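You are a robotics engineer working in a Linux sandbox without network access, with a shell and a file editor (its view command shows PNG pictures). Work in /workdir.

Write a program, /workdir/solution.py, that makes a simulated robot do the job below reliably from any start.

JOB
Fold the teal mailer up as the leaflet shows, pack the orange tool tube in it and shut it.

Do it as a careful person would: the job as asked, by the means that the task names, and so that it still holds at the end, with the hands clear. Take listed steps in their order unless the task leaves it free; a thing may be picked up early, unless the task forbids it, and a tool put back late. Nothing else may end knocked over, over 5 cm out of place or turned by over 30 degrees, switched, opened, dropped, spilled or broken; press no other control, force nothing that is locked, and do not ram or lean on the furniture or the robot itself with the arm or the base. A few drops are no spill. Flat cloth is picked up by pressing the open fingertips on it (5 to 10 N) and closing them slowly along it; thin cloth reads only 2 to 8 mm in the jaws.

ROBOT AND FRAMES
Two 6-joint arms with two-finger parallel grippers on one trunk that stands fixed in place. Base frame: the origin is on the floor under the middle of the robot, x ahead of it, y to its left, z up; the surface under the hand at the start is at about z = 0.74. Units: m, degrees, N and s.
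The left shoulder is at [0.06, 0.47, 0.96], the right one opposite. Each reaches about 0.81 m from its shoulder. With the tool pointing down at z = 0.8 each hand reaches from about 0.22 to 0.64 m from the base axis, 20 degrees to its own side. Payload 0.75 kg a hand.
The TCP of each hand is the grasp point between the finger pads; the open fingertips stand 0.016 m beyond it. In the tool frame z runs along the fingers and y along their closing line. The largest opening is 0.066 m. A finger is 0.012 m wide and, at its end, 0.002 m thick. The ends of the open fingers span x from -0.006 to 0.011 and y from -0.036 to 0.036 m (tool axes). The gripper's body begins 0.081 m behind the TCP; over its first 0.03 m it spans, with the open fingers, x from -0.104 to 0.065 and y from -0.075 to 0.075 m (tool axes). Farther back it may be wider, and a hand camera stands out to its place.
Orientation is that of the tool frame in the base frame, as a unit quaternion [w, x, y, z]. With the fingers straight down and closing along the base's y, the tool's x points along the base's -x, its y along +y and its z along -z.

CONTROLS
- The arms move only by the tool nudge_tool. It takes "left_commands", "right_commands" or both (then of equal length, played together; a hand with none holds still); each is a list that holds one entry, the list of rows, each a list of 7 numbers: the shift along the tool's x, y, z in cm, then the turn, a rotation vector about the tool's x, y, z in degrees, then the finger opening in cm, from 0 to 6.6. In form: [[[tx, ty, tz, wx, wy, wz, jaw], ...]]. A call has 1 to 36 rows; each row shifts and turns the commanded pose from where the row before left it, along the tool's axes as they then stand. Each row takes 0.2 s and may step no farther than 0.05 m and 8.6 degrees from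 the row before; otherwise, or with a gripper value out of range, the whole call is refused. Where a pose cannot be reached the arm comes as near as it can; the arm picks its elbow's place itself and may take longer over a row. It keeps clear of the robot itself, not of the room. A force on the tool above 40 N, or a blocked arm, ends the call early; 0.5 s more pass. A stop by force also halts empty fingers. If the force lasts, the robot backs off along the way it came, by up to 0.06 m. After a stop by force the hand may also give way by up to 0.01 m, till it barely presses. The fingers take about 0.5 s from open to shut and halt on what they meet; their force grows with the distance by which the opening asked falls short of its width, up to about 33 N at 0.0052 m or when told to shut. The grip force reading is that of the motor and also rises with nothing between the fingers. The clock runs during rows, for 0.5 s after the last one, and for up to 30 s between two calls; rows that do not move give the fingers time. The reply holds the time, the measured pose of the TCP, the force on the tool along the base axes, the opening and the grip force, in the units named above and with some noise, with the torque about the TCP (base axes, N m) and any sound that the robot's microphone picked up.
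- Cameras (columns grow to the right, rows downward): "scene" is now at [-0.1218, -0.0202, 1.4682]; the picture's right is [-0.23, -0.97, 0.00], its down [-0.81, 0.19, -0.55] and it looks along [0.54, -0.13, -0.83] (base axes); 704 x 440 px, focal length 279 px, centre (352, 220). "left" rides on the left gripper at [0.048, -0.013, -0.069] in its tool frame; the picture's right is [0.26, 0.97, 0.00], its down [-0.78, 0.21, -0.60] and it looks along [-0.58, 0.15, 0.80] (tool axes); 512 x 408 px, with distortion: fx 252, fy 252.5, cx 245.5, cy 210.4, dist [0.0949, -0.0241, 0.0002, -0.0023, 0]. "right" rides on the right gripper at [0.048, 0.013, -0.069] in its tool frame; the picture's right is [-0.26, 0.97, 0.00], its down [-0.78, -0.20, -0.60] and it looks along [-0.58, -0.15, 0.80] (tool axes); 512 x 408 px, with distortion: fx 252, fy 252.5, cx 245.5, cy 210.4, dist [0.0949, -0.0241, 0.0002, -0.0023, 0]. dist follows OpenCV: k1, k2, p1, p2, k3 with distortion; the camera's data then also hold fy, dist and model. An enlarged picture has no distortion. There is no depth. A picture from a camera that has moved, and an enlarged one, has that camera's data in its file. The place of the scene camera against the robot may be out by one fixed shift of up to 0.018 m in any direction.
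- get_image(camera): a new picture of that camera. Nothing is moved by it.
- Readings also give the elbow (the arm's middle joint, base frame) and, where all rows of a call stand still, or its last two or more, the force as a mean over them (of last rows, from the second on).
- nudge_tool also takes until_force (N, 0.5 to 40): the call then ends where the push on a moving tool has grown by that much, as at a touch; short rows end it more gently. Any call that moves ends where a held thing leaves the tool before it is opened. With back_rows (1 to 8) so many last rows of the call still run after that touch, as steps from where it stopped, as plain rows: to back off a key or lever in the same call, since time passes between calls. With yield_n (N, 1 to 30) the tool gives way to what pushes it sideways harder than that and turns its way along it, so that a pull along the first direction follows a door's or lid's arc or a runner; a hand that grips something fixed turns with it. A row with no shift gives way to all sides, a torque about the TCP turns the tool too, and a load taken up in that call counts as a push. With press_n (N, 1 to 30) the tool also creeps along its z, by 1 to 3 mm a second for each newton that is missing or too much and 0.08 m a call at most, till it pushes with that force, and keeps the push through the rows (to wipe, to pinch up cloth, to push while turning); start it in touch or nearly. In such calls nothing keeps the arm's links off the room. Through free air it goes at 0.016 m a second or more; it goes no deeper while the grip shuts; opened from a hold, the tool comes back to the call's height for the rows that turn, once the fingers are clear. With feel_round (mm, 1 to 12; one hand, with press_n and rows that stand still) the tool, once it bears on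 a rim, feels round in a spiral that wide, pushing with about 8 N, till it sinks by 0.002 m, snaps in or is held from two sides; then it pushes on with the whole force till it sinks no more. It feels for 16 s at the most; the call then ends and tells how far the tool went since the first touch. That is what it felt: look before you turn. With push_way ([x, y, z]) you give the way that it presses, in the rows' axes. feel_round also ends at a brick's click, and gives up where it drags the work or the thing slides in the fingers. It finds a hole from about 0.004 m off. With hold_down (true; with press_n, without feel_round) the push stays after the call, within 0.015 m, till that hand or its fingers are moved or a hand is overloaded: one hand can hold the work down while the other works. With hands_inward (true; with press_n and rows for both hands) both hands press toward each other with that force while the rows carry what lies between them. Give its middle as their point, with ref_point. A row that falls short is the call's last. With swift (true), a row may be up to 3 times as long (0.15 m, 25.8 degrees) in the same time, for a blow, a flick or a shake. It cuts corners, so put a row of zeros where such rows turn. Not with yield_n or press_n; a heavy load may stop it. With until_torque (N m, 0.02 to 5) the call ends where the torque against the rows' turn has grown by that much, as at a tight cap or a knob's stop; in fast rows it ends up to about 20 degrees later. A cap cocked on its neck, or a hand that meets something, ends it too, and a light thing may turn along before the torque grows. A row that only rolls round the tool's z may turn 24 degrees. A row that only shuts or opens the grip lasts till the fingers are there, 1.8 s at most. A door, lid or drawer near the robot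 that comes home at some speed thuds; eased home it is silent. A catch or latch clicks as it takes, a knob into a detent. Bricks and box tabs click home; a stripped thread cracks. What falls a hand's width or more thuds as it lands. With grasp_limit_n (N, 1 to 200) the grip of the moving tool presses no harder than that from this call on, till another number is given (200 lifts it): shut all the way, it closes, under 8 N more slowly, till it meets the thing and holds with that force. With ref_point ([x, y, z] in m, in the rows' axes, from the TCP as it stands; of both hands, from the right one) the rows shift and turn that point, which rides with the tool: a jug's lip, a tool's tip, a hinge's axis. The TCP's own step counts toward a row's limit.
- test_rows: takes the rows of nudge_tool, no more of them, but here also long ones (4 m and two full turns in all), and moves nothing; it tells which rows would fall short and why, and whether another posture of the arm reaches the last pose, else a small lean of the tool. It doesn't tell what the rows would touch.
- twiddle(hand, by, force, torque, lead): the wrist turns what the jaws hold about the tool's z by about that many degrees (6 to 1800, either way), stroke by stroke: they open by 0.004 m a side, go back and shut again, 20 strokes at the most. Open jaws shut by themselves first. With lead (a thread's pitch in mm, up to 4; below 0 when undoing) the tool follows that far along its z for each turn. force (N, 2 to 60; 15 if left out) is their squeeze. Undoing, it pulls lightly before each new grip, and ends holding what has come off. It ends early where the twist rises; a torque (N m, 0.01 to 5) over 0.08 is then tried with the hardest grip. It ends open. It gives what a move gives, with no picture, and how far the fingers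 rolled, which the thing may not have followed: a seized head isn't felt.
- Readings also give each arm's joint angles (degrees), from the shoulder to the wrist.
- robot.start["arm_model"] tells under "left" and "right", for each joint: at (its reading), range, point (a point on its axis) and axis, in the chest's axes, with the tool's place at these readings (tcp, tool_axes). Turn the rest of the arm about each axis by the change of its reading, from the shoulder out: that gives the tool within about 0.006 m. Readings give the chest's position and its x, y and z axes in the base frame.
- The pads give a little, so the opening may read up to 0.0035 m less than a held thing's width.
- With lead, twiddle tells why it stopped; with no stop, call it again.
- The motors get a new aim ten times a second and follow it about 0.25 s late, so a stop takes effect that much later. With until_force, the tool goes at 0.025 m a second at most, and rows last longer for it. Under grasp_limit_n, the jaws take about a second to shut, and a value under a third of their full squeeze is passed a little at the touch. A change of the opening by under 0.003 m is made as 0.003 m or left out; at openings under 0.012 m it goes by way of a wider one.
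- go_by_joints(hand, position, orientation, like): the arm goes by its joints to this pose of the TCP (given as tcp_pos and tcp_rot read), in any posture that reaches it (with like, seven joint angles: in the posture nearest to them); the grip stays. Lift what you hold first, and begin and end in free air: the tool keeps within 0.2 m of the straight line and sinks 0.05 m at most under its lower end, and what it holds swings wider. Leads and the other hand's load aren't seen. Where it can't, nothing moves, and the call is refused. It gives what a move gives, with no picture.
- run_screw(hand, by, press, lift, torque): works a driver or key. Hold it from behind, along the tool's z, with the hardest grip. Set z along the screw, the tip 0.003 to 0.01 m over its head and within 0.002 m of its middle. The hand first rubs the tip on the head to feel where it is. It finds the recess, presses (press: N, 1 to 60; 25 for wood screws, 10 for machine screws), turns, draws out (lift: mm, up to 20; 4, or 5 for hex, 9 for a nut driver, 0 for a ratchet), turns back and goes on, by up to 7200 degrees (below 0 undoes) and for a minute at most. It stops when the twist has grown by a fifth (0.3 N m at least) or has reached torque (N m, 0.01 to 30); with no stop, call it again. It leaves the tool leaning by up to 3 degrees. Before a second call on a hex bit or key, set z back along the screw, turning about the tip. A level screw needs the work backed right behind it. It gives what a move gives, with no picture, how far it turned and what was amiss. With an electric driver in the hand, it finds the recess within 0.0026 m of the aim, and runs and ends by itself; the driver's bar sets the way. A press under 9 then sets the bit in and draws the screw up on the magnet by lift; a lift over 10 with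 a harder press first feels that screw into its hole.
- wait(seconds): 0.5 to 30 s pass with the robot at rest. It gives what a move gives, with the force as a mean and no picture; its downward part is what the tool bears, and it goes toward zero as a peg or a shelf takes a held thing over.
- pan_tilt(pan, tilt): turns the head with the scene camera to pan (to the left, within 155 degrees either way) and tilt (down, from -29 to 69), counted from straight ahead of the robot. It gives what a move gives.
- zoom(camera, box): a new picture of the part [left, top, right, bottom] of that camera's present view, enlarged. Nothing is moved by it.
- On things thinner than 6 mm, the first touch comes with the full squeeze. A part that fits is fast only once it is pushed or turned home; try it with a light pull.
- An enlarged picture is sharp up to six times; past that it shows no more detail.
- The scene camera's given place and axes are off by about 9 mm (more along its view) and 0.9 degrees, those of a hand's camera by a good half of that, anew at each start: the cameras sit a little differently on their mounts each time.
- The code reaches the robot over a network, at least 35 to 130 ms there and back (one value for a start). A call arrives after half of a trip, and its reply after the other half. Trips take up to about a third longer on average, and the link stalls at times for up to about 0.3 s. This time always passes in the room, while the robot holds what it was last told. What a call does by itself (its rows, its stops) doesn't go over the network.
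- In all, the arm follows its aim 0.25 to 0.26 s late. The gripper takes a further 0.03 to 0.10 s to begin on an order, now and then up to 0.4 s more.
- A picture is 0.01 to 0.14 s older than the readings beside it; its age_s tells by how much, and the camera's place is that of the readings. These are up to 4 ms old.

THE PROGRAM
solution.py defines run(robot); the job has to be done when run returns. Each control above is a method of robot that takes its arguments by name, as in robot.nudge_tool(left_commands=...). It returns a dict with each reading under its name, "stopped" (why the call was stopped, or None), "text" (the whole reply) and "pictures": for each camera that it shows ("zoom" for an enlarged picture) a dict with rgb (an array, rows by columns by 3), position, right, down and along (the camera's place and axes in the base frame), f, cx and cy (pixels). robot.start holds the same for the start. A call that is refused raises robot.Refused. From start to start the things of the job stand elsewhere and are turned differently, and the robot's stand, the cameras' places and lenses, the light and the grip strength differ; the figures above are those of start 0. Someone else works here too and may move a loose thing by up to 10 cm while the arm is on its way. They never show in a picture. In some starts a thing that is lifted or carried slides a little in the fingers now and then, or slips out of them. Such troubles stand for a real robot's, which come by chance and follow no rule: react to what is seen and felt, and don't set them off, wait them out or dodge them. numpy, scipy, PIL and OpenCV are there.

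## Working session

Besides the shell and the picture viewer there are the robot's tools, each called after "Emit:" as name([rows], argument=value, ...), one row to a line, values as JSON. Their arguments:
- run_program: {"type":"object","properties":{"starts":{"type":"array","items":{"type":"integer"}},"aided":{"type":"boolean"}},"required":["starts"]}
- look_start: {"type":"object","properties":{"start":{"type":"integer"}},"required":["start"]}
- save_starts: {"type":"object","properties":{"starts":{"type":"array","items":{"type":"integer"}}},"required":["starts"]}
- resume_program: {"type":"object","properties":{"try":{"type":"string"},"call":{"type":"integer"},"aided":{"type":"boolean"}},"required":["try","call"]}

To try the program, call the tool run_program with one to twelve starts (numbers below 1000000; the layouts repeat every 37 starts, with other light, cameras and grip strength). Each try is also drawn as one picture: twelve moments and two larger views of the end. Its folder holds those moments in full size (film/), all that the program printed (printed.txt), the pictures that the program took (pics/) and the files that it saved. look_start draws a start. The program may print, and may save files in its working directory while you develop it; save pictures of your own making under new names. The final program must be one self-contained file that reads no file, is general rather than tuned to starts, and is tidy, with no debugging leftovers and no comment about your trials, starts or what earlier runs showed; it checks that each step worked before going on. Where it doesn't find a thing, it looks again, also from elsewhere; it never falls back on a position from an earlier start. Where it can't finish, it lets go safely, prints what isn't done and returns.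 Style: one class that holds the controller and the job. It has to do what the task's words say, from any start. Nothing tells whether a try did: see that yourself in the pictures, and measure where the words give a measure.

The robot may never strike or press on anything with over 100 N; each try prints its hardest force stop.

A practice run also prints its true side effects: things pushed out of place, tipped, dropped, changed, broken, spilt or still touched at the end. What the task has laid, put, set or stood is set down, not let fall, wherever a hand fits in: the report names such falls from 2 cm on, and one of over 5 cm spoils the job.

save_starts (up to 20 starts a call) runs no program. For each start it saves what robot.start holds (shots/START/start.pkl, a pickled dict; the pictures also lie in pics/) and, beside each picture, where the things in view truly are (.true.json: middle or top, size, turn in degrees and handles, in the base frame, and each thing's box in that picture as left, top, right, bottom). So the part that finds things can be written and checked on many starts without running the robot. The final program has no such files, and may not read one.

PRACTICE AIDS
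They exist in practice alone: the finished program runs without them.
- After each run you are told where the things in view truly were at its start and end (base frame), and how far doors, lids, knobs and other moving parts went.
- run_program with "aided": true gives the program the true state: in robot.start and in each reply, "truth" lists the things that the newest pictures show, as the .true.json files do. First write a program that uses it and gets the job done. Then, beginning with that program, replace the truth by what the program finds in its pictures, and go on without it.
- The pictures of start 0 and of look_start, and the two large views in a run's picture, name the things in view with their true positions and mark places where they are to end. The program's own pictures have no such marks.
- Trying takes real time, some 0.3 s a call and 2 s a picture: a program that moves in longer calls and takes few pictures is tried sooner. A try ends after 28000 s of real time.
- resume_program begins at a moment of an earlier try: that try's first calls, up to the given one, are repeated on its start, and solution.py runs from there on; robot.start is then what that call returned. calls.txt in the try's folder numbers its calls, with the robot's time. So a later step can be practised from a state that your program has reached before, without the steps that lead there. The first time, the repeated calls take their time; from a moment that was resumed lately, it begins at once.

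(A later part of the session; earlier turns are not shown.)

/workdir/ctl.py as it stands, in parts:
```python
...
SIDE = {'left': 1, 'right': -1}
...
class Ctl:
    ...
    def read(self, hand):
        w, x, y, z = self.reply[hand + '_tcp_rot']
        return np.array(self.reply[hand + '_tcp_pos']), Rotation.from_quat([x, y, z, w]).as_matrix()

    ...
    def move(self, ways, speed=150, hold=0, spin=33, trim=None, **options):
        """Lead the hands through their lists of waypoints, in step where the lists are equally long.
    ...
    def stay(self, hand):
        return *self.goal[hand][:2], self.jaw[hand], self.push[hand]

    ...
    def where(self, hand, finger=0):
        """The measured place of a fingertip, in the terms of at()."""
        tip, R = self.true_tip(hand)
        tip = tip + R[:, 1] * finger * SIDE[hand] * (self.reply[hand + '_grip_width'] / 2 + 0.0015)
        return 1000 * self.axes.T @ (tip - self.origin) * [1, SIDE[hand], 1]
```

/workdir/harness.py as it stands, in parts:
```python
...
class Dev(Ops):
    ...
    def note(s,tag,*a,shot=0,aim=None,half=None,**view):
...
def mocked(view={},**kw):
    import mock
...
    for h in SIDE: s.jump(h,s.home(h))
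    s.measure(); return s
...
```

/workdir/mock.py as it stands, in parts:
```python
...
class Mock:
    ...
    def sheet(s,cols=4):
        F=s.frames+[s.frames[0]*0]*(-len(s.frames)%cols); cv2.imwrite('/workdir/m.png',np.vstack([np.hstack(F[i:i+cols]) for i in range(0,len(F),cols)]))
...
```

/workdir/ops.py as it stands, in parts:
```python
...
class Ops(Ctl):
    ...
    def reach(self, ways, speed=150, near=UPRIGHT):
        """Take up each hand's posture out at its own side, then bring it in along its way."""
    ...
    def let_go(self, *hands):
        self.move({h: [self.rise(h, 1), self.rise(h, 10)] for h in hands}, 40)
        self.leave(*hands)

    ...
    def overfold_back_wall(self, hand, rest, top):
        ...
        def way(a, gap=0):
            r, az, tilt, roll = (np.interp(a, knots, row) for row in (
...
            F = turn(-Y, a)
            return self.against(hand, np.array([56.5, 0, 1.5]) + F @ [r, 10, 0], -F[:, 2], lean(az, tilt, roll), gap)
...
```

```bash
cd /workdir && cat ops.py && cat harness.py && cat solution.py
```

```text
from ctl import *
OTHER = {'left': 'right', 'right': 'left'}
DOWN = lean(0, 0)
class Ops(Ctl):
    def base(self, hand, p, R, jaw=0):
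        flip = np.diag([1., SIDE[hand], 1])
        return flip @ p + TABLE * Z, flip @ R @ flip, jaw, np.zeros(3)

    def home(self, hand, like=None):
        """The hand's resting place at its own side; with a waypoint, turned so that the wrist stays as it is there."""
        tip, R, jaw, push = self.base(hand, [0.32, 0.26, 0.24], lean(90, 10))
        if like is not None:
            a, b = like[0] - shoulder(hand), tip - shoulder(hand)
            R, jaw = turn(Z, np.degrees(np.arctan2(b[1], b[0]) - np.arctan2(a[1], a[0]))) @ like[1], like[2]
        return tip, R, jaw, push

    def rise(self, hand, mm, jaw=None):
        tip, R, _ = self.goal[hand]
        return tip + Z * mm / 1000, R, self.jaw[hand] if jaw is None else jaw, np.zeros(3)

    def reach(self, ways, speed=150, near=UPRIGHT):
        """Take up each hand's posture out at its own side, then bring it in along its way."""
        for h, way in ways.items():
            q = self.solve(h, *way[-1][:2], near)
            for point in way[::-1]:
                q = self.solve(h, *point[:2], q)
            self.jump(h, self.home(h, way[0]), q)
        self.move(ways, speed, 1)

    def leave(self, *hands, up=70):
        ways = {h: [self.rise(h, up), self.home(h, self.stay(h))] for h in hands}
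        self.move(ways)

    def hold_down(self, spots, force=16, over=90, near=UPRIGHT):
        """Set closed fingertips on the card and press it to the table."""
        self.reach({h: [self.at(h, (*p, over), R), self.at(h, (*p, 14), R)] for h, (p, R) in spots.items()}, near=near)
        self.move({h: [self.at(h, (*p, 3), R), self.at(h, (*p, 3), R, 0, -force * Z)] for h, (p, R) in spots.items()}, 30, 2)

    def let_go(self, *hands):
        self.move({h: [self.rise(h, 1), self.rise(h, 10)] for h in hands}, 40)
        self.leave(*hands)

    def slide(self, x, y, heading, spot, R):
        self.hold_down({h: (spot, R) for h in SIDE}, 10)
        start, yaw = self.origin, np.degrees(rotvec(self.axes)[2])
        ways = {h: [] for h in SIDE}
        for k in np.linspace(0, 1, 7)[1:]:
            self.origin, self.axes = start + k * (np.array([x, y, TABLE]) - start), turn(Z, yaw + k * (heading - yaw))
            for h in SIDE:
                ways[h].append(self.at(h, (*spot, 3), R, 0, -10 * Z))
        self.move(ways, 50, 2)
        self.let_go(*SIDE)

    def pry(self, hand, hinge, out, length, top, tilt=15, roll=None):
        """Push the lower finger against a flat panel's cut edge and carry that edge up by friction."""
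        o, hinge = np.array([cos(out), sin(out), 0]), np.array([*hinge, 0.])
        R = lean(out, tilt, out - 90 if roll is None else roll)
        finger = np.sign(R[:, 1] @ o)

        def spot(r, z, inward=0, down=0):
            return self.at(hand, hinge + o * r + Z * z, R, 66, -o * inward - Z * down, finger)

        def felt():
            p = self.where(hand, finger)
            return (p - hinge) @ o, p[2]

        self.reach({hand: [spot(length + 10, 80), spot(length + 9, 10)]})
        self.move({hand: [spot(length + 7, 2), spot(length + 6, -2, 0, 3)]}, 30, 2)
        _, z = felt()
        self.move({hand: [spot(length - 1.5, z - 0.8, 4, 1), spot(length - 1.5, z - 0.8, 9)]}, 20, 2)
        r = felt()[0] - 1.5
        self.note('pry', z, r + 1.5 - length)
        arc = [(a, np.interp(a, [20, 50], [9, 3])) for a in (4, 9, 14, 20, *np.linspace(28, top, 4))]
        self.move({hand: [spot(r * cos(a) + 1.5 * sin(a), z + 1.5 + r * sin(a) - 1.5 * cos(a), f * cos(a), f * sin(a))
                          for a, f in arc]}, 30, 5)
        self.move({hand: [spot((r + 12) * cos(top), (r + 12) * sin(top)), spot(length + 15, 25)]}, 80)

    def fork(self, hand, wall, r, v, behind, table):
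        """The outer fingertip behind the back wall at that angle, the open hand reaching in from the side."""
        rise, swing, lag, jaw = (np.interp(wall, table[0], row) for row in table[1:])
        p = np.array([56.5, 0, 1.5]) + turn(-Y, wall) @ [r, v, -behind]
        return self.at(hand, p, turn(-Y, wall - lag) @ turn(X, rise) @ turn(Z, -swing) @ lean(90, 90), jaw, finger=1)

    def lift_back_wall(self, hand):
        holder = OTHER[hand]
        self.hold_down({holder: ((-10, 10), lean(0, 0, -165))})
        self.pry(hand, (78, 90.5), 90, 53.5, 40)
        self.note('ear', shot=1)
        table = (0, 20, 45, 85), (34, 28, 10, -6), (0, 3, 20, 26), (0, 5, 5, 15), (66,) * 4
        way = lambda a, v, behind=2, r=42: self.fork(hand, a, r, v, behind, table)
        self.move({hand: [way(0, 165, -14, 38), way(0, 145, -5, 38), way(0, 120, -2, 38), way(0, 89, -1, 38)]}, 50, 1)
        self.note('under', *self.where(hand, 1), shot=1)
        self.move({hand: [way(a, 88, r=38) for a in (10, 20, 30, 42)]}, 25, 3)
        self.note('up', *self.where(hand, 1), shot=1)
        self.move({hand: [way(20, 92), way(9, 96), way(9, 76)]}, 30, 1)
        self.note('in', *self.where(hand, 1), shot=1)
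        self.follow(hand, [way(a, 77) for a in (25, 40, 55, 70, 82)])
        self.note('arc', *self.where(hand, 1), shot=1)
        self.reply = self.robot.wait(seconds=5)
        self.move({hand: [way(a, 77) for a in (70, 55, 45)] + [way(45, 77, 10), way(45, 165, 0, 70)]}, 60)
        self.leave(hand)
        self.let_go(holder)
        self.note('end', shot=1)

    def against(self, hand, p, normal, R, gap=0, jaw=0, finger=0):
        """A waypoint with the fingertips' leading corner on the card's face, whose mid-plane passes through p."""
        lead = 5.3 * abs(R[:, 0] @ normal) + (0.8 if finger else 1.6) * abs(R[:, 1] @ normal)
        return self.at(hand, p + normal * (1.5 + lead + gap), R, jaw, finger=finger)

    def overfold_back_wall(self, hand, rest, top):
        holder = OTHER[hand]
        self.hold_down({holder: ((-38, 0), lean(165, 45, -62))}, near=-UPRIGHT)
        knots = 40, 55, 70, 85, 110, 150
        def way(a, gap=0):
            r, az, tilt, roll = (np.interp(a, knots, row) for row in (
                (125, 108, 85, 56, 49, 49), (23, 23, 23, 18, 18, 18), (79, 82, 78, 68, 58, 45), (-170, -140, -125, -122, -128, -130)))
            F = turn(-Y, a)
            return self.against(hand, np.array([56.5, 0, 1.5]) + F @ [r, 10, 0], -F[:, 2], lean(az, tilt, roll), gap)
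        tip, R, *more = way(rest, 12)
        out = tip - 0.14 * (R[:, 2] * [1, 1, 0])
        self.reach({hand: [(out + 0.08 * Z, R, *more), (out, R, *more), way(rest, 12)]}, 100)
        self.note('behind', shot=1)
        self.follow(hand, [way(a) for a in np.linspace(rest, 90, 5)[1:]], rounds=0)
        self.note('90', shot=1)
        self.follow(hand, [way(a) for a in (100, 111, 122)], rounds=1)
        self.note('120', shot=1)
        self.move({holder: [self.rise(holder, 1), self.rise(holder, 6)]}, 40)
        tip, R, _ = self.goal[holder]
        self.move({holder: [(tip - 0.11 * R[:, 2], R, 0, 0 * Z)]})
        self.leave(holder, up=0)
        self.note('free', shot=1)
        self.follow(hand, [way(a) for a in np.linspace(122, top, 4)[1:]])
        self.note('top', shot=1)
        self.reply = self.robot.wait(seconds=8)
        self.move({hand: [way(a) for a in np.linspace(top, 80, 7)[1:]] + [way(80, 30)]}, 60)
        self.leave(hand, up=30)
        self.note('end', shot=1)
import sys,pickle,importlib; sys.path.insert(0,'/workdir')
import numpy as np
from ops import *
import ops
from dev import zoomat
np.set_printoptions(precision=3,suppress=True,linewidth=200)
ab=lambda k:''.join(w[0] for w in k.split())
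class Dev(Ops):
    mock=False; half=55; aim=(20,0,50)
    def truth(s,r): return {t['name'].replace('teal mailer ',''):t for t in r.get('truth',[])}
    def take(s,T):
        s.ang=getattr(s,'ang',{}); s.ang.update({k:t['now'] for k,t in T.items() if 'now' in t and (s.mock or 'teal' not in k)})
    def snap(s,aim=None,half=None):
        return s.truth(s.robot.reply() if s.mock else zoomat(s.robot,s.origin+s.axes@np.array(aim or s.aim)/1000,half or s.half,s.cam))
    def measure(s):
        T=s.snap(); s.take(T); t=T.get('teal mailer')
        if t: s.origin=np.array([*t['centre'][:2],0.74]); s.axes=turn(Z,t['yaw']+90)
        return T
    def note(s,tag,*a,shot=0,aim=None,half=None,**view):
        t=f"{tag} {' '.join(f'{x:.1f}' for x in a)}"
        if shot or s.mock:
            T=s.snap(aim,half); m=T.get('teal mailer')
            t+=' | '+' '.join(f"{ab(k)}={x['now']:.0f}" for k,x in sorted(T.items()) if abs(x.get('now',0))>0.5)
            if m: t+=f" | M{(1000*s.axes.T@(np.array(m['centre'])-s.origin)-[0,0,1.5]).round().astype(int)} {m['yaw']+90-np.degrees(rotvec(s.axes)[2]):.0f} t{m['tilt']}"
        for h in SIDE:
            e=1000*s.axes.T@(s.true_tip(h)[0]-s.goal[h][0])
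            if np.linalg.norm(e)>2.5: t+=f' {h[0]}err{e.round().astype(int)}'
            if abs(s.trim[h]).max()>0.005: t+=f" {h[0]}F{(s.axes.T@s.reply[h+'_contact_force']).round().astype(int)}"
        if s.mock:
            t+=' '+s.robot.report()
            if shot: s.robot.shot(tag,**{**s.view,**view})
        print(t)
    def save(s,name):
        d=dict(s.__dict__); d.pop('robot'); pickle.dump(d,open(name+'.pkl','wb')); print('SAVE',name,s.reply['t'])
    @classmethod
    def load(k,robot,path):
        s=k.__new__(k); s.__dict__.update(pickle.load(open(path,'rb'))); s.robot=robot; return s
def setcal(s,st):
    C=pickle.load(open('/workdir/cal3.pkl','rb')); s.fault={h:np.r_[C[st,h][:6],C[st,h][12:]] for h in SIDE}
def real(robot,st=18):
    s=Dev(robot); s.cam=robot.start['pictures']['scene']; setcal(s,st); s.resync()
    for h in('right','left'): s.jump(h,s.home(h))
    s.measure(); return s
def mocked(view={},**kw):
    import mock
    r=mock.Mock(**kw); Dev.mock=True; Dev.DROOP=0; s=Dev(r); s.view=view
    for h in SIDE: s.jump(h,s.home(h))
    s.measure(); return s
def clearance(s,h,way,ang={},skip=(),near=None,other=True):
    """least gap (mm) of the hand at a waypoint to the things of the surrogate"""
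    import mujoco
    r=s.robot; m=r.m
    if not hasattr(r,'d2'): r.d2=mujoco.MjData(m)
    d=r.d2; d.qpos[:]=r.d.qpos
    try: q=s.solve(h,way[0],way[1],np.array([0,.5,1.3,0,1.5,0]) if near is None else near)
    except Trouble: return -99,'reach',None
    d.qpos[r.ai[h]:r.ai[h]+8]=[*q,way[2]/2000,way[2]/2000]
    for n,i in zip(r.N,r.qa):
        for k in(n,n.split(' ',1)[-1]):
            if k in ang: d.qpos[i]=np.radians(ang[k])
    mujoco.mj_kinematics(m,d); best=(40,'')
    for g in r.G[h]:
        for o in r.O+(r.G[OTHER[h]] if other else []):
            if 'finger' in r.names[g] and r.names[o] in skip: continue
            if r.names[o]!='table' and np.linalg.norm(d.geom_xpos[g]-d.geom_xpos[o])>m.geom_rbound[g]+m.geom_rbound[o]+0.04: continue
            e=1000*mujoco.mj_geomDistance(m,d,g,o,0.04,None)
            if 'finger' in r.names[g]: e=e*3+6
            if e<best[0] and e not in(0,6): best=(e,r.names[g].split()[1]+'|'+r.names[o])
    return round(best[0]),best[1],np.degrees(q).round().astype(int)
def search(s,h,cases,azs,tilts,rolls,jaw=0,finger=0,n=6,skip=('floor',),other=False):
    res=[]
    for az in azs:
      for tilt in tilts:
        for roll in rolls:
            c=min((clearance(s,h,s.at(h,p,lean(az,tilt,roll),jaw,finger=finger),ang,skip,other=other) for p,ang in cases),key=lambda c:c[0])
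            if c[2] is not None and abs(c[2][[3,5]]).max()<160 and abs(c[2][4])>20 and c[2][2]>45: res.append((c[0],az,tilt,roll,c[1],c[2]))
    res.sort(key=lambda r:-r[0])
    for r in res[:n]: print('  ',*r)
def best(s,h,cases,x0,jaw=0,finger=0,skip=('floor','table'),flip=False,n=250,sig=(12,4,15),other=False,q5=18):
    """local random search of (az,tilt,roll)"""
    rng=np.random.default_rng(0); near=np.array([0,.5,1.3,0,-20 if flip else 20,0])
    def f(x):
        c=min((clearance(s,h,s.at(h,p,lean(*x),jaw,finger=finger),ang,skip,near,other) for p,ang in cases),key=lambda c:c[0])
        if c[2] is None: return (-99,'',None)
        return (c[0]-max(0,abs(c[2][[3,5]]).max()-155)-2*max(0,q5-abs(c[2][4])),*c[1:])
    x=np.array(x0,float); b=f(x)
    for i in range(n):
        y=(x+rng.normal(size=3)*sig*rng.choice([.3,1,2])).round(); c=f(y)
        if c[0]>=b[0]: x,b=y,c
    print('  ',b[0],x.astype(int),*b[1:]); return x
import sys; sys.path.insert(0,'/workdir')
from harness import *
def run(robot):
    s=real(robot)
    s.slide(0.28,-0.02,0,(0,115),DOWN); s.note('A',shot=1); s.measure(); s.save('a')
    s.lift_back_wall('left'); s.measure(); s.save('b')
    s.slide(0.36,-0.06,45,(0,115),DOWN); s.note('B',shot=1); s.measure(); s.save('c')
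    s.overfold_back_wall('left',s.ang['back wall'],147); s.measure(); s.save('d')
```

```bash
cd /workdir && cat mock.py
```

```text
"""My own rough surrogate of arms + blank, for designing paths offline."""
import numpy as np, mujoco, cv2, copy
from dev import *
from kin import *
KP=np.array([130,220,250,35,125,10.])
# name: parent, hinge point (u,v), axis, outline
def panels():
    D={'floor':(None,(0,0),None,[(-56.5,-93),(56.5,-93),(56.5,93),(-56.5,93)]),
     'front wall':('floor',(-56.5,0),(0,1),[(-56.5,-91.5),(-110.5,-91.5),(-110.5,91.5),(-56.5,91.5)]),
     'back wall':('floor',(56.5,0),(0,-1),[(56.5,-91.5),(109.7,-91.5),(109.7,91.5),(56.5,91.5)]),
     'lid':('back wall',(109.7,0),(0,-1),[(109.7,-83.5),(220.5,-83.5),(220.5,83.5),(109.7,83.5)]),
     'tuck flap':('lid',(219,0),(0,-1),[(219,-78),(247,-78),(262,-71),(267.5,-55),(267.5,55),(262,71),(247,78),(219,78)])}
    for n,s in(('left',1),('right',-1)):
        m=lambda P:[(u,s*v) for u,v in P]; ear=[(60,90.5),(60,141),(63,144),(92,144),(106.5,119),(108.5,90.5)]
        D[n+' front ear']=('front wall',(0,s*90.5),(s,0),m([(-u,v) for u,v in ear]))
        D[n+' back ear']=('back wall',(0,s*90.5),(s,0),m(ear))
        D[n+' outer wall']=('floor',(0,s*93.5),(s,0),m([(-58.5,94.5),(58.5,94.5),(58.5,148.5),(-58.5,148.5)]))
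        D[n+' wall top']=(n+' outer wall',(0,s*147),(s,0),m([(-54.5,147),(54.5,147),(54.5,154),(-54.5,154)]))
        D[n+' inner wall']=(n+' wall top',(0,s*154),(s,0),m([(-54.5,154),(54.5,154),(51.5,205.5),(-51.5,205.5)]))
        D[n+' lid wing']=('lid',(0,s*82.5),(s,0),m([(113,82.5),(117,98),(125,105.5),(143,119),(159,127),(198.5,127),(213.5,82.5)]))
    return D
PAN=panels()
f3=lambda a:' '.join(f'{x:.6g}' for x in np.ravel(a))
def build(x,y,yaw,tube,mu,up=False):
    A=[];
    def body(n):
        par,h,ax,o=PAN[n]; V=[(u-h[0],v-h[1],z) for u,v in o for z in(-1.5,1.5)]; A.append(f'<mesh name="{n}" vertex="{f3(np.array(V)/1000)}"/>')
        if par is None: t=f'<body name="{n}" pos="{x} {y} 0.7415" euler="0 0 {yaw}"><freejoint name="box"/>'
        else: t=f'<body name="{n}" pos="{f3(np.r_[np.subtract(h,PAN[par][1]),0]/1000)}"><joint name="{n}" axis="{ax[0]} {ax[1]} 0" range="-20 172" armature="2e-5" damping="0.002"/>'
        t+=f'<geom name="{n}" type="mesh" mesh="{n}" density="150" friction="{mu}" rgba="0.2 0.7 0.7 1"/>'
        return t+''.join(body(k) for k in PAN if PAN[k][0]==n)+'</body>'
    B=body('floor'); ACT=''
    for s in(1,-1):
        V=[(xx,s*yy,16-d) for d,xs,ys in((0,(-0.7,10),(0,1.6)),(60,(-21,24),(4.5,26)),(88,(-27,30),(7,26))) for xx in xs for yy in ys]
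        A.append(f'<mesh name="f{s}" vertex="{f3(np.array(V)/1000)}"/>')
    for h in SH:
        g=lambda n,lo,hi:f'<geom name="{h} {n}" class="arm" type="box" pos="{f3((np.add(lo,hi)/2*[1,1,-1]+[0,0,16])/1000)}" size="{f3(np.subtract(hi,lo)/2000)}"/>'
        fl=[0.27,3.6,1.8,0.09,0.39,0.026]; J=lambda i,ax:f'<joint name="{h}{i}" axis="{ax}" armature="{[.2,.4,.3,.02,.05,.005][i]}" frictionloss="{fl[i]}" damping="{KP[i]*0.12}"/>'
        cy=13*(-1 if h=='left' else 1)
        B+=f'''<body pos="{f3(SH[h])}" gravcomp="1">{J(0,"0 0 1")}{J(1,"0 1 0")}<geom name="{h} upper" class="arm" type="capsule" fromto="0 0 0 0 0 .3" size=".025"/>
        <body pos=".06 0 .3" euler="0 -90 0" gravcomp="1">{J(2,"0 1 0")}<geom name="{h} fore" class="arm" type="capsule" fromto="0 0 0 .29 0 0" size=".028"/>
        <body pos=".3 0 0" gravcomp="1">{J(3,"1 0 0")}{J(4,"0 1 0")}{J(5,"1 0 0")}<inertial pos="0 0 0" mass=".1" diaginertia="1e-3 1e-3 1e-3"/>
        <body name="{h} tool" pos=".2 0 0" quat="{f3(qR(F))}" gravcomp="1">{g("rail",(-22,-77,88),(22,77,120))}{g("d405",(-108,-23,110),(-20,23,158))}{g("cam",(42,cy-12,85),(66,cy+12,110))}{g("wrist",(-25,-25,120),(25,25,225))}'''
        for s in(1,-1):
            B+=f'<body gravcomp="1"><joint name="{h} f{s}" type="slide" axis="0 {s} 0" range="0 .034" damping="60" armature=".3"/><geom name="{h} finger{s}" class="arm" type="mesh" mesh="f{s}" contype="{2 if h=="left" else 4}" friction="1.0"/></body>'
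        B+='</body></body></body></body>'
        ACT+=''.join(f'<position joint="{h}{i}" kp="{KP[i]}"/>' for i in range(6))+''.join(f'<position joint="{h} f{s}" kp="12000" forcerange="-30 30"/>' for s in(1,-1))
    EQ=''.join(f'<joint joint1="{h} f1" joint2="{h} f-1" solref=".004 1" solimp=".99 .999 .001"/>' for h in SH)
    return f'''<mujoco><option timestep="0.002" integrator="implicitfast" cone="elliptic" impratio="10"/>
    <default><geom solref=".004 1" solimp=".98 .999 .001"/><default class="arm"><geom density="300" contype="2" conaffinity="1" rgba=".3 .3 .3 1" friction="1.0"/></default></default>
    <asset>{"".join(A)}</asset><worldbody><geom name="table" type="plane" size="2 2 .1" pos="0 0 .74" friction="{mu}" rgba=".8 .65 .4 1"/>
    <geom name="deck" type="box" pos="0 0 .8115" size=".195 .6 .0215" rgba=".45 .45 .5 1"/>
    <geom name="leaflet" type="box" pos="{0.595 if x<0.28 or up else 0.66} 0 .84" euler="0 18 0" size=".002 .16 .105" rgba="1 1 1 1"/>
    <body name="tube" pos="{tube[0]} {tube[1]} .7535" euler="0 0 {tube[2]}"><freejoint name="tube"/><geom name="tube" type="box" size=".0655 .0135 .0135" mass=".1" friction="{mu}" rgba="1 .5 0 1"/></body>
    {B}</worldbody><equality>{EQ}</equality><actuator>{ACT}</actuator></mujoco>'''
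class Mock:
    class Refused(Exception): pass
    def __init__(s,x=0.275,y=0,yaw=0,tube=(0.47,0.3,0),ang={},mu=0.5,k=2.2):
        s.m=m=mujoco.MjModel.from_xml_string(build(x,y,yaw,tube,mu,ang.get("back wall",0)>50)); s.d=d=mujoco.MjData(m)
        s.N=[n for n in PAN if n!='floor']; s.ji=[m.joint(n).id for n in s.N]; s.qa=m.jnt_qposadr[s.ji]
        ln=[np.ptp(np.array(PAN[n][3])[:,0 if PAN[n][2][0] else 1])/1000 for n in s.N]; m.jnt_stiffness[s.ji]=k*np.array(ln)
        for n,a in ang.items():
            for nn,i in zip(s.N,s.qa):
                if nn==n or nn.split(' ',1)[-1]==n: d.qpos[i]=m.qpos_spring[i]=np.radians(a)
        s.cmd={}; s.qc={}; s.jaw={}; s.ai={h:m.jnt_qposadr[m.joint(h+'0').id] for h in SH}; s.hits={}; s.near={}; s.frames=[]; s.fmax=0
        for h,sg in(('left',1),('right',-1)):
            s.cmd[h]=(np.array([0.3,0.35*sg,1.0]),R0); s.qc[h]=ik(h,*s.cmd[h]); s.jaw[h]=0.066; d.qpos[s.ai[h]:s.ai[h]+8]=[*s.qc[h],.033,.033]
        s.names=[m.geom(i).name for i in range(m.ngeom)]
        s.G={h:[i for i,n in enumerate(s.names) if n.startswith(h) and n.split()[1] in('rail','d405','cam','wrist','fore','finger1','finger-1')] for h in SH}
        s.O=[i for i,n in enumerate(s.names) if n in PAN or n in('deck','leaflet','table')]
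        s.step({},0.3); s.start=s.reply()
    def step(s,tg,T):
        m,d=s.m,s.d; n=int(round(T/0.02)); q0={h:s.qc[h].copy() for h in SH}
        for k in range(1,n+1):
            for i,h in enumerate(SH):
                if h in tg:
                    s.qc[h]=q0[h]+(tg[h][0]-q0[h])*k/n
                    s.jaw[h]+=np.clip((tg[h][1] if tg[h][1]>0 else -0.006)-s.jaw[h],-0.003,0.003)
                d.ctrl[8*i:8*i+8]=[*s.qc[h],s.jaw[h]/2,s.jaw[h]/2]
            mujoco.mj_step(m,d,10)
            a=d.qpos[s.qa]; r=m.qpos_spring[s.qa]
            r=r+(a-r>0.25)*np.maximum(0.6*a-r,0)*0.02/1.0; m.qpos_spring[s.qa]=np.minimum(r,a+0.56)
        f=np.zeros(6)
        for i in range(d.ncon):
            c=d.contact[i]; a,b=s.names[c.geom1],s.names[c.geom2]; mujoco.mj_contactForce(m,d,i,f)
            if f[0]>0.05 and not('table' in(a,b) and(a in PAN or b in PAN or 'tube' in(a,b))): k=tuple(sorted((a,b))); s.hits[k]=max(s.hits.get(k,0),f[0])
        if tg:
            for h in SH:
                for g in s.G[h]:
                    for o in (s.O if 'finger' not in s.names[g] else [])+(s.G['right'] if h=='left' else []):
                        lim=0.03 if o not in s.O else 0.008
                        if s.names[o]!='table' and np.linalg.norm(d.geom_xpos[g]-d.geom_xpos[o])>m.geom_rbound[g]+m.geom_rbound[o]+lim: continue
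                        e=mujoco.mj_geomDistance(m,d,g,o,lim,None)
                        if e<lim and e!=0: k=(s.names[g],s.names[o]); s.near[k]=min(s.near.get(k,1),e)
    def reply(s):
        r={'stopped':None,'text':'','t':s.d.time,'pictures':{'scene':None}}
        for h in SH:
            q=s.d.qpos[s.ai[h]:s.ai[h]+8]; p,R=fk(h,q[:6]); a=np.degrees(q[:6])*SG[h]
            r[h+'_tcp_pos']=p; r[h+'_tcp_rot']=qR(R); r[h+'_joint angles']=[a[0],a[1],0,*a[2:]]; r[h+'_grip_width']=q[6]+q[7]
            r[h+'_contact_force']=np.linalg.lstsq(jac(h,q[:6]).T,KP*(q[:6]-s.qc[h]),rcond=None)[0][:3]
        b=s.d.body('floor'); R=b.xmat.reshape(3,3); t=s.d.body('tube'); Rt=t.xmat.reshape(3,3)
        r['truth']=[dict(name='teal mailer',centre=b.xpos.copy(),yaw=round(np.degrees(np.arctan2(R[1,0],R[0,0]))-90,1),tilt=round(np.degrees(np.arccos(min(1,R[2,2]))))),
          dict(name='orange tool tube',centre=t.xpos.copy(),yaw=np.degrees(np.arctan2(Rt[1,0],Rt[0,0])))]+[dict(name='teal mailer '+n,now=np.degrees(s.d.qpos[i])) for n,i in zip(s.N,s.qa)]
        return r
    def nudge_tool(s,left_commands=None,right_commands=None,**kw):
        C={h:c[0] for h,c in(('left',left_commands),('right',right_commands)) if c}
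        for i in range(len(next(iter(C.values())))):
            tg={}
            for h in C:
                w=np.array(C[h][i]); p,R=s.cmd[h]
                if np.linalg.norm(w[:3])>5 or np.linalg.norm(w[3:6])>8.6 and np.linalg.norm(w[3:5])>1e-6: raise s.Refused(f'row {w}')
                s.cmd[h]=(p+R@w[:3]/100,R@Ro.from_rotvec(np.radians(w[3:6])).as_matrix()); tg[h]=(ik(h,*s.cmd[h],s.qc[h]),w[6]/100)
            s.step(tg,0.2)
        s.step(tg,0.5); return s.reply()
    def go_by_joints(s,hand,position,orientation,like=None):
        s.cmd[hand]=(np.array(position),Rq(orientation)); q=ik(hand,*s.cmd[hand],np.radians(np.delete(like,2))*SG[hand]); s.qc[hand]=q; s.d.qpos[s.ai[hand]:s.ai[hand]+6]=q; s.step({},0.4); return s.reply()
    def wait(s,seconds): s.step({},min(seconds,4)); return s.reply()
    def report(s):
        ab=lambda k:k.replace('left','L').replace('right','R').replace(' wall','').replace(' lid wing',' wing').replace('finger','f')
        t=' '.join(f'[{ab(a)}|{ab(b)} {f:.1f}N]' for (a,b),f in s.hits.items()); n=' '.join(f'[{ab(a)}|{ab(b)} {1000*e:.0f}]' for (a,b),e in s.near.items())
        s.hits={}; s.near={}; return t+(' NEAR '+n if n else '')
    def shot(s,tag='',az=200,el=35,at=None,half=0.2,W=330,H=250):
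        m,d=s.m,s.d; at=d.body('floor').xpos+[0.01,0,0.07] if at is None else np.array(at)
        e=np.array([np.cos(np.radians(el))*np.cos(np.radians(az)),np.cos(np.radians(el))*np.sin(np.radians(az)),np.sin(np.radians(el))]); r=np.cross(-e,[0,0,1]); r/=np.linalg.norm(r); dn=np.cross(-e,r)
        X,Y=np.meshgrid(np.linspace(-half,half,W),np.linspace(-half*H/W,half*H/W,H)); V=(-2*e+X[...,None]*r+Y[...,None]*dn).reshape(-1,3); V/=np.linalg.norm(V,axis=1)[:,None]
        gid=np.zeros(W*H,'i4'); dist=np.zeros(W*H); nr=np.zeros(3*W*H); m.geom('deck').group=3; m.geom('leaflet').group=3
        mujoco.mj_multiRay(m,d,at+2*e,V.ravel(),np.array([1,1,1,0,0,0],'u1'),1,-1,gid,dist,nr,W*H,100.)
        sh=0.55+0.45*np.abs(nr.reshape(-1,3)@np.array([0.45,0.3,0.84])); im=(m.geom_rgba[gid,2::-1]*sh[:,None]*255).reshape(H,W,3); g=gid.reshape(H,W); im[g<0]=230
        im[1:][g[1:]!=g[:-1]]=0; im[:,1:][g[:,1:]!=g[:,:-1]]=0; im=im.astype('u1').copy(); cv2.putText(im,tag,(3,13),0,0.45,(0,0,255),1); s.frames.append(im)
    def sheet(s,cols=4):
        F=s.frames+[s.frames[0]*0]*(-len(s.frames)%cols); cv2.imwrite('/workdir/m.png',np.vstack([np.hstack(F[i:i+cols]) for i in range(0,len(F),cols)]))
if __name__=='__main__':
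    import time; t=time.time(); r=Mock(ang={'front wall':88,'back wall':88,'front ear':85,'back ear':85,'left outer wall':40,'left wall top':50,'left inner wall':50}); r.wait(3); print(time.time()-t,r.report())
    r.shot('a'); r.shot('b',az=180,el=10,half=0.5); print(time.time()-t); r.sheet(2)
```

View /workdir/start0/pics/000_scene.png

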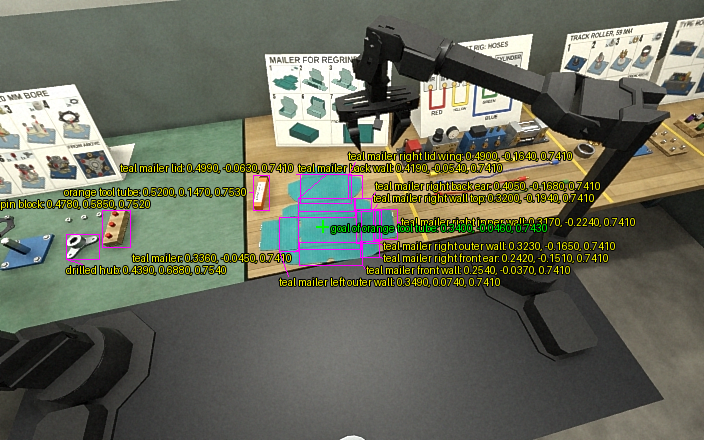

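```bash
cd /workdir && cat dev.py vis.py m1.py t12.py; nproc; free -g; ls runs
```

```text
import numpy as np, time, os, sys, pickle, cv2
from scipy.spatial.transform import Rotation as Ro, Slerp
def Rq(q): return Ro.from_quat([q[1],q[2],q[3],q[0]]).as_matrix()
def qR(R):
    q=Ro.from_matrix(R).as_quat(); return [float(q[3]),float(q[0]),float(q[1]),float(q[2])]
def rot(ax,deg): return Ro.from_euler(ax,deg,degrees=True).as_matrix()
def rv(R): return np.degrees(Ro.from_matrix(R).as_rotvec())
R0=np.diag([-1.,1,-1])
np.set_printoptions(precision=4,suppress=True,linewidth=200)
def zoomat(robot,P,half=40,c=None):
    c=c or robot.start['pictures']['scene']
    d=np.array(P)-c['position']; z=d@c['along']
    u=c['cx']+c['f']*(d@c['right'])/z; v=c['cy']+c['f']*(d@c['down'])/z
    return robot.zoom(camera='scene',box=[u-half*1.6,v-half,u+half*1.6,v+half])
def load(png):
    import json
    d=json.load(open(png[:-4]+'.json')); d={k:(np.array(v) if isinstance(v,list) else v) for k,v in d.items()}
    d['rgb']=cv2.imread(png)[:,:,::-1].copy(); return d

TIP=np.array([0.0025,0,0.016])
def frame(z,x):
    z=np.array(z,float); z/=np.linalg.norm(z); x=np.array(x,float); x-=z*(x@z); x/=np.linalg.norm(x)
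    return np.c_[x,np.cross(z,x),z]
class Ctl:
    def __init__(s,robot):
        s.robot=robot; s.r=robot.start; s.cmd={}
        for h in('left','right'):
            s.cmd[h]=[np.array(s.r[h+'_tcp_pos']),Rq(s.r[h+'_tcp_rot']),6.6]
        s.cam=robot.start['pictures'].get('scene') if robot.start.get('pictures') else None
    def read(s,h): return np.array(s.r[h+'_tcp_pos']),Rq(s.r[h+'_tcp_rot'])
    def tip(s,h):
        p,R=s.read(h); return p+R@TIP
    def jump(s,h,tip,R):
        p=np.array(tip)-R@TIP
        s.r=s.robot.go_by_joints(hand=h,position=[float(a) for a in p],orientation=qR(R)); s.cmd[h][:2]=p,R
    def rows(s,h,way,v,w):
        p,R,j=s.cmd[h]; t=p+R@TIP; out=[]
        for t2,R2,j2 in way:
            t2=t if t2 is None else np.array(t2,float); R2=R if R2 is None else R2; j2=j if j2 is None else j2
            d=Ro.from_matrix(R.T@R2).as_rotvec()
            n=max(1,int(np.ceil(max(np.linalg.norm(t2-t)/(v*0.2),np.degrees(np.linalg.norm(d))/(w*0.2))-1e-6)))
            for k in range(1,n+1):
                Rk=R@Ro.from_rotvec(d*k/n).as_matrix(); out.append((t+(t2-t)*k/n-Rk@TIP,Rk,j2))
            t,R,j=t2,R2,j2
        return out
    def go(s,v=0.1,w=35,hold=0,kw={},**ways):
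        P={h:s.rows(h,way,v,w) for h,way in ways.items()}
        n=max(len(a) for a in P.values())+hold
        for h in P: P[h]+= [P[h][-1]]*(n-len(P[h]))
        for i in range(0,n,36):
            args={}
            for h in P:
                rows=[]
                for p,R,j in P[h][i:i+36]:
                    p0,R1,_=s.cmd[h]
                    rows.append([float(a) for a in (*(100*R1.T@(p-p0)),*rv(R1.T@R),j)]); s.cmd[h]=[p,R,j]
                args[h+'_commands']=[rows]
            s.r=s.robot.nudge_tool(**args,**kw)
            if s.r['stopped']: print('STOP',s.r['stopped']); break
        return s.r
    def truth(s,r): return {t['name'].replace('teal mailer ',''):t for t in r.get('truth',[])}
    def setM(s,r):
        t=s.truth(r)['teal mailer']; s.c=np.array([*t['centre'][:2],0.74]); s.M=rot('z',t['yaw']+90)
    def W(s,u,v,z): return s.c+s.M@np.array([u,v,z])/1000
    def L(s,p): return 1000*s.M.T@(p-s.c)
    def look(s,tag='',at=(30,0,30),half=60,hs=('left','right')):
        r=zoomat(s.robot,s.W(*at),half,s.cam); T=s.truth(r)
        ab=lambda k:''.join(w[0] for w in k.split())
        m=T.get('teal mailer')
        print(tag,'|',' '.join(f"{ab(k)}={t['now']:.0f}" for k,t in sorted(T.items()) if 'now' in t), '| M',m and (s.L(np.array(m['centre'])).round(0),m['yaw'],m['tilt']),
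          '|',' '.join(f"{h[0]}:{s.L(s.tip(h)).round(1)} F{(s.M.T@s.r[h+'_contact_force']).round(1)}" for h in hs))
        return T
import numpy as np, cv2
from scipy.spatial.transform import Rotation as Ro
from scipy.ndimage import map_coordinates, gaussian_filter
# half outline (u,v) mm, going from the front middle over the left side to the back middle
HALF=[[(-110.5,12),(-110.5,91.5)],[(-108.5,93),(-106.5,119),(-92,144),(-64,144)],
 [(-58.5,146),(-58.5,148.5)],[(-54.5,149),(-51.5,206.5),(-42,206.5)],[(-18,206.5),(18,206.5)],[(42,206.5),(51.5,206.5),(54.5,149)],
 [(64,144),(92,144),(106.5,119),(108.5,97)],[(117,98),(125,105.5),(143,119),(159,127),(198.5,127),(213.5,84.5)],[(222,78),(247,78)],[(267.5,55),(267.5,0)]]
SLOT=[[(18,85.5),(18,90.3),(42,90.3),(42,85.5),(18,85.5)][::-1],[(-42,85.5),(-42,90.3),(-18,90.3),(-18,85.5),(-42,85.5)][::-1]]
def samples(lines,step=4):
    P=[];N=[];I=[];k=0
    for ln in lines:
        for a,b in zip(ln[:-1],ln[1:]):
            a=np.array(a,float);b=np.array(b,float);L=np.linalg.norm(b-a);t=(b-a)/L;n=np.array([-t[1],t[0]])
            for s in np.arange(2,L-1.9,step):
                for m in(1,-1): P.append([*((a+t*s)*[1,m]),0]);N.append([*(n*[1,m]),0]);I.append(k)
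            k+=1
    return np.array(P)/1000,np.array(N),np.array(I)
EP,EN,EI=samples(HALF+SLOT)
def campose(c):
    R=np.c_[c['right'],c['down'],c['along']]; U,_,V=np.linalg.svd(R); return np.array(c['position']),U@V
def proj(c,X):
    x=X[...,0]/X[...,2]; y=X[...,1]/X[...,2]
    if 'dist' in c:
        k1,k2,p1,p2,k3=c['dist']; r=np.minimum(x*x+y*y,2.2); g=1+r*(k1+r*(k2+r*k3))
        x,y=x*g+2*p1*x*y+p2*(r+2*x*x),y*g+p1*(r+2*y*y)+2*p2*x*y
    return np.stack([c['cx']+c['f']*x,c['cy']+c.get('fy',c['f'])*y],-1)
OFF=0.5
def tealness(rgb):
    a=rgb.astype('f4'); return gaussian_filter((a[...,2]+a[...,1])/2-a[...,0],0.6), a.max(2)
def edges(c,T,X,Nn,rng):
    t,br=T; u=proj(c,X); n=proj(c,X+Nn*1e-4)-u
    e=np.cross(Nn,c['_up']); tt=proj(c,X+e*1e-4)-u; nn=np.stack([-tt[:,1],tt[:,0]],1); nn*=np.sign((nn*n).sum(1))[:,None]/np.linalg.norm(nn,axis=1)[:,None]
    s=np.arange(-rng-4,rng+4.1,0.5); G=u[:,None]+nn[:,None]*s[None,:,None]-OFF
    pr=map_coordinates(t,[G[...,1],G[...,0]],order=1,cval=np.nan); b=map_coordinates(br,[G[...,1],G[...,0]],order=1)
    pr=np.maximum(pr,0)
    g=pr[:,:-4]-pr[:,4:]; g=np.nan_to_num(g); g[:,:6]=0; g[:,-6:]=0
    sc=g*np.exp(-0.5*(s[2:-2]/(rng+1e-9))**2); k=sc.argmax(1)+2; i=np.arange(len(k)); k=np.clip(k,7,len(s)-8)
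    lvl=pr[i,k-6]; out=pr[i,k+6]
    w=np.stack([pr[i,k+j] for j in range(-6,7)],1)
    pos=s[k]-3.25+0.5*np.clip((w-out[:,None])/(lvl-out+1e-6)[:,None],0,1.1).sum(1)
    good=(X[:,2]>0.03)&(lvl>35)&(out<0.35*lvl)&np.isfinite(pos)&(b[i,np.minimum(k+14,len(s)-1)]>60)&(np.abs(X[:,:2]/X[:,2:]).max(1)<1.15)
    return u+nn*pos[:,None],nn,good
def fit(c,p,R,rngs=(30,20,12,6,4,3,3),P=EP,N=EN):
    # p,R: camera in blank frame
    T=tealness(c['rgb'])
    for rng in rngs:
        c['_up']=R[2]
        U,nn,good=edges(c,T,(P-p)@R,N@R,rng); U=U[good];nn=nn[good];Q=P[good]
        for it in range(6):
            f=lambda d:((proj(c,(Q-p-d[:3])@(Ro.from_rotvec(d[3:]).as_matrix()@R))-U)*nn).sum(1)
            r=f(np.zeros(6)); J=np.stack([(f(e*1e-5)-r)/1e-5 for e in np.eye(6)],1)
            w=1/(1+(r/max(0.4,rng/6))**2); H=J.T@(J*w[:,None])+np.diag([1e3]*3+[1e2]*3)*rng**2/9
            d=-np.linalg.solve(H,J.T@(w*r)); p=p+d[:3]; R=Ro.from_rotvec(d[3:]).as_matrix()@R
    return p,R,dict(r=r,good=good,H=H,U=U,w=w)
def draw(c,p,R,info=None,P=EP):
    im=c['rgb'].copy(); X=(P-p)@R
    for u in proj(c,X[X[:,2]>0.03]):
        if abs(u).max()<2000: cv2.circle(im,(int(u[0]),int(u[1])),1,(255,0,0),-1)
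    return im
from harness import *
s=mocked(dict(az=135,el=20,half=0.27),x=0.32,y=-0.04,yaw=1,tube=(.3,.5,0)); s.robot.m.geom('leaflet').pos[0]=0.625
s.slide(0.28,0,0,(0,115),DOWN); s.note('A'); s.measure()
s.lift_back_wall('left'); s.measure(); s.robot.m.geom('leaflet').pos[0]=0.595
s.slide(0.36,-0.02,45,(0,115),DOWN); s.note('B'); s.measure()
s.overfold_back_wall('left',s.ang['back wall'],147)
from t11 import *
out=pickle.load(open('cal2.pkl','rb')); C={}
def mod(z,d):
    p,R=forward(d['h'],d['q']+z[:6])[:2]; B=Ro.from_rotvec(z[15:18]).as_matrix(); p=B@(p-shoulder(d['h']))+shoulder(d['h'])+z[12:15]; R=B@R
    return p+R@(d['mp']+z[6:9]),R@Ro.from_rotvec(z[9:12]).as_matrix()@d['mR']
def rr(z,G): return np.array([np.r_[1000*(p-d['pw']),np.degrees(rotvec(R@d['Rw'].T))*6] for d in G for p,R in[mod(z,d)]])
S=np.r_[np.radians([.5,1,1,2,2,3]),[.005]*3,np.radians([.5]*3),[.005]*3,np.radians([.5]*3)]
for k,(G,x) in out.items():
    z=least_squares(lambda z:np.r_[rr(z,G).ravel(),z/S],np.zeros(18),x_scale=S).x
    print(k,rr(z,G).std(0).round(2),np.degrees(z[:6]).round(1),(1000*z[6:9]).round(1),np.degrees(z[9:12]).round(1),(1000*z[12:15]).round(1),np.degrees(z[15:]).round(2)); C[k]=z
pickle.dump(C,open('cal3.pkl','wb'))
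2
               total        used        free      shared  buff/cache   available
Mem:               3           0           3           0           0           3
Swap:              0           0           0
002_start4
003_start4
004_start4
005_start18
006_start1
006_start18
007_start18
008_start18
009_start18
010_start18
011_start18
012_start18
013_start18
014_start18
015_start18
016_start18
017_start18
018_start18
019_start1
019_start18
019_start4
020_start4
021_start4
022_start18
023_start18
024_start18
025_start18
026_start18
026_start4
```

```bash
cd /workdir && python - <<'E'
import re
s=open('ops.py').read()
s=s.replace("""        self.move(ways, 50, 2)
        self.let_go(*SIDE)
""","""        self.move(ways, 50, 2)
        for _ in range(3):
            self.note('slid', *self.where('left'), *self.where('right'))
            if max(map(self.miss, SIDE)) > 2.5:
                self.move({h: [self.stay(h)] for h in SIDE}, hold=2, trim=0.9)
        self.let_go(*SIDE)
""")
open('ops.py','w').write(s)
E
time python m1.py
```

```text
slid 1.4 115.4 3.0 16.0 125.5 3.0 |  | M[ 16 -12   0] 2 t0 rerr[ 16 -11   0] [L f1|L outer 9.0N] [L f-1|L outer 9.3N] [R f1|R outer 11.5N] [R f-1|R outer 12.8N]
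slid -0.5 119.1 3.0 8.4 119.4 2.9 |  | M[11 -7  0] 1 t0 lerr[0 4 0] lF[ 4 -3  3] rerr[ 8 -4  0] rF[11 -9 20] [L f1|L outer 3.9N] [L f-1|L outer 3.8N] [R f1|R outer 14.3N] [R f-1|R outer 15.4N]
slid -0.6 119.7 3.0 3.8 117.0 2.9 |  | M[ 9 -6  0] -0 t0 lerr[-1  5  0] lF[0 6 7] rerr[ 4 -2  0] rF[13 -8 19] [L f1|L outer 4.2N] [L f-1|L outer 3.4N] [R f1|R outer 10.4N] [R f-1|R outer 10.9N]
A  |  | M[ 5 -3  0] -2 t0 [L f1|L outer 4.8N] [L f-1|L outer 4.2N] [R f1|R outer 10.3N] [R f-1|R outer 10.5N]
pry 0.1 1.6 |  | M[0 0 0] -0 t0 lerr[-1  2  1] [floor|R f1 14.3N] [floor|R f-1 13.6N] [L f1|table 19.4N] [L back ear|L f1 7.2N]
ear  | lbe=23 | M[0 0 0] -0 t0 lerr[-1  1 -2] [floor|R f1 7.0N] [floor|R f-1 6.7N] [L back ear|L f1 8.3N] NEAR [L f-1|R rail 30]
under 94.2 93.2 0.2 | bw=1 lbe=30 l=-1 | M[0 0 0] -0 t0 lerr[ 0  4 -3] [floor|R f1 6.8N] [floor|R f-1 6.6N] [L back ear|L f1 2.5N] [L f1|table 12.3N]
up 90.4 93.3 19.4 | bw=32 lbe=23 l=-1 | M[0 0 0] -0 t0 lerr[ 4  5 -6] [floor|R f1 3.5N] [floor|R f-1 3.4N] [L back ear|L f1 4.3N] [back|L f1 2.5N] NEAR [L rail|table 7]
in 98.7 78.5 1.6 | bw=16 lbe=29 l=-2 row=1 | M[0 0 0] -0 t0 lerr[ 1  2 -5] [floor|R f1 3.7N] [floor|R f-1 3.7N] [L back ear|L f1 3.3N] [back|L f1 0.8N]
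arc 66.2 77.5 46.1 | bw=79 lbe=23 | M[-1  1  0] 1 t0 lerr[2 0 3] lF[ 4  5 -4] rerr[-2  1  0] [floor|R f1 12.6N] [floor|R f-1 12.8N] [back|L f1 6.1N] NEAR [L f-1|R rail 14]
end  | bw=46 lbe=23 l=-1 | M[-2  1  0] 1 t0 lerr[-3  1  2] [floor|R f1 12.6N] [floor|R f-1 12.8N] [back|L f1 5.2N] NEAR [L f-1|R rail 13]
slid 12.9 117.6 2.9 -4.0 110.1 2.9 | bw=46 lbe=23 l=-1 | M[-3  6  0] -10 t0 lerr[13  3  0] rerr[-4  5  0] [L f1|L outer 12.3N] [L f-1|L outer 10.8N] [R f1|R outer 16.6N] [R f-1|R outer 16.6N]
slid 9.2 114.2 2.9 0.2 112.8 2.9 | bw=46 fw=1 lbe=23 l=-1 | M[-3  4  0] -9 t0 lerr[ 9 -1  0] lF[14 17 27] rF[-17   3  22] [L f1|L outer 15.1N] [L f-1|L outer 13.9N] [R f1|R outer 11.5N] [R f-1|R outer 11.1N]
slid 5.0 112.2 2.8 1.5 114.3 2.9 | bw=46 lbe=23 l=-1 | M[-4  2  0] -8 t0 lerr[ 5 -3  0] lF[15 13 25] rF[-8  3 21] [L f1|L outer 12.9N] [L f-1|L outer 13.2N] [R f1|R outer 10.2N] [R f-1|R outer 10.1N]
B  | bw=46 lbe=23 l=-1 | M[-7  1  0] -6 t0 [L f1|L outer 10.2N] [L f-1|L outer 10.8N] [R f1|R outer 5.1N] [R f-1|R outer 5.1N]Traceback (most recent call last):
  File "/workdir/m1.py", line 6, in <module>
    s.overfold_back_wall('left',s.ang['back wall'],147)
    ~~~~~~~~~~~~~~~~~~~~^^^^^^^^^^^^^^^^^^^^^^^^^^^^^^^
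  File "/workdir/ops.py", line 125, in overfold_back_wall
    self.reach({hand: [(out + 0.08 * Z, R, *more), (out, R, *more), way(rest, 12)]}, 100)
    ~~~~~~~~~~^^^^^^^^^^^^^^^^^^^^^^^^^^^^^^^^^^^^^^^^^^^^^^^^^^^^^^^^^^^^^^^^^^^^^^^^^^^
  File "/workdir/ops.py", line 26, in reach
    q = self.solve(h, *point[:2], q)
  File "/workdir/ctl.py", line 115, in solve
    raise Trouble(f'the {hand} hand cannot reach {tip.round(3)}')
ctl.Trouble: the left hand cannot reach [0.529 0.201 0.814]

real	0m8.543s
user	0m8.635s
sys	0m0.040s
```

```bash
cd /workdir && python - <<'E'
s=open('ops.py').read()
s=s.replace("""        tip, R, *more = way(rest, 12)
        out = tip - 0.14 * (R[:, 2] * [1, 1, 0])
        self.reach({hand: [(out + 0.08 * Z, R, *more), (out, R, *more), way(rest, 12)]}, 100)
""","""        tip, R, *more = way(rest, 12)
        out = tip + 0.15 * SIDE[hand] * self.axes[:, 1]
        self.reach({hand: [(out + 0.05 * Z, R, *more), (out, R, *more), way(rest, 12)]}, 100)
""")
s=s.replace("""            self.note('slid', *self.where('left'), *self.where('right'))
            if max(map(self.miss, SIDE)) > 2.5:
                self.move({h: [self.stay(h)] for h in SIDE}, hold=2, trim=0.9)
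""","""            self.note('slid', *self.where('left'), *self.where('right'))
            if max(map(self.miss, SIDE)) < 4:
                break
            self.move({h: [self.stay(h)] for h in SIDE}, hold=2, trim=0.9)
""")
s=s.replace("for h in SIDE}, 10)","for h in SIDE}, 7)").replace("0, -10 * Z","0, -7 * Z")
open('ops.py','w').write(s)
E
cat > m1.py <<'E'
from harness import *
import sys
for yaw in (42,55,68):
    s=mocked(dict(az=135,el=20,half=0.27),x=0.35,y=-0.04,yaw=yaw,tube=(.3,.6,0),ang={'back wall':46,'left back ear':17}); s.robot.m.geom('leaflet').pos[0]=0.595
    try: s.overfold_back_wall('left',s.ang['back wall'],147)
    except Trouble as e: print(e)
    print()
    if yaw==55: s.robot.sheet(3)
E
time python m1.py
```

```text
the right hand cannot reach [ 0.322 -0.065  0.83 ]

behind  | bw=44 lbe=17 l=-1 | M[2 0 0] 0 t0 lerr[ 0  1 -3] rerr[5 1 3] [floor|R f-1 27.6N]
90  | bw=87 lbe=17 l=8 | M[2 0 0] 0 t0 lerr[ 3 -4  6] lF[5 3 0] rerr[6 1 3] [floor|R f-1 23.8N] [L f1|lid 7.0N]
120  | bw=121 lbe=2 l=1 row=1 | M[1 0 0] 0 t0 lerr[-1 -3  5] lF[5 1 9] rerr[6 1 3] [floor|R f-1 35.9N] [L f1|lid 6.0N] [L back ear|L outer 25.3N] [back|L f1 12.8N] [R back ear|R outer 0.1N]
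free  | bw=120 lbe=2 l=1 | M[-5  2  0] 0 t0 lerr[-5  0  2] lF[ 4 -1  8] [floor|R f-1 14.0N] [back|L f1 7.1N] [L back ear|L outer 3.8N]
top  | bw=143 lbe=-6 l=1 rbe=-10 | M[-6  2  0] 0 t0 lF[ 3  1 23] rerr[ 1 -1  6] [back|L f1 13.9N] [L back ear|L outer 14.5N] [floor|L back ear 82.9N] [floor|R back ear 75.4N] [R back ear|R outer 5.6N] [back|L f-1 10.1N]
end  | bw=86 lbe=17 | M[-36   2   0] 2 t0 rerr[ 1 -1  7] [floor|L back ear 45.7N] [floor|R back ear 43.2N] [back|L f1 13.4N] [back|L f-1 6.1N] [L back ear|L outer 11.5N] [R back ear|R outer 2.7N]

behind  | bw=44 lbe=17 l=-1 row=1 | M[2 0 0] 0 t0 rerr[5 0 3] [floor|R f-1 27.0N] [leaflet|R inner 1.7N] [deck|L rail 61.2N] NEAR [L rail|deck -0]
90  | bw=89 lbe=17 l=7 | M[2 0 0] 0 t0 lerr[ 2 -3  4] lF[6 4 1] rerr[6 0 3] [leaflet|R inner 1.5N] [floor|R f-1 24.1N] [L f1|lid 5.2N]
120  | bw=121 lbe=2 l=1 row=1 | M[1 0 0] 0 t0 lerr[-1 -3  4] lF[ 7  3 11] rerr[6 0 3] [floor|R f-1 34.2N] [L f1|lid 5.7N] [back|L f1 12.7N] [L back ear|L outer 22.0N]
free  | bw=114 lbe=3 | M[-11   3   0] 1 t0 lerr[-6  1  3] lF[ 4 -1  8] [floor|R f-1 14.9N] [back|L f1 7.1N] [L back ear|L outer 4.2N] [L f1|lid 1.5N]
top  | bw=71 lbe=17 l=-1 | M[-113   -8    0] 15 t0 lF[-3 -5 -7] rerr[ 0 -1  5] 
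end  | bw=71 lbe=17 l=-1 | M[-113   -8    0] 15 t0 rerr[ 0 -1  6] 

real	0m5.979s
user	0m6.041s
sys	0m0.064s
```

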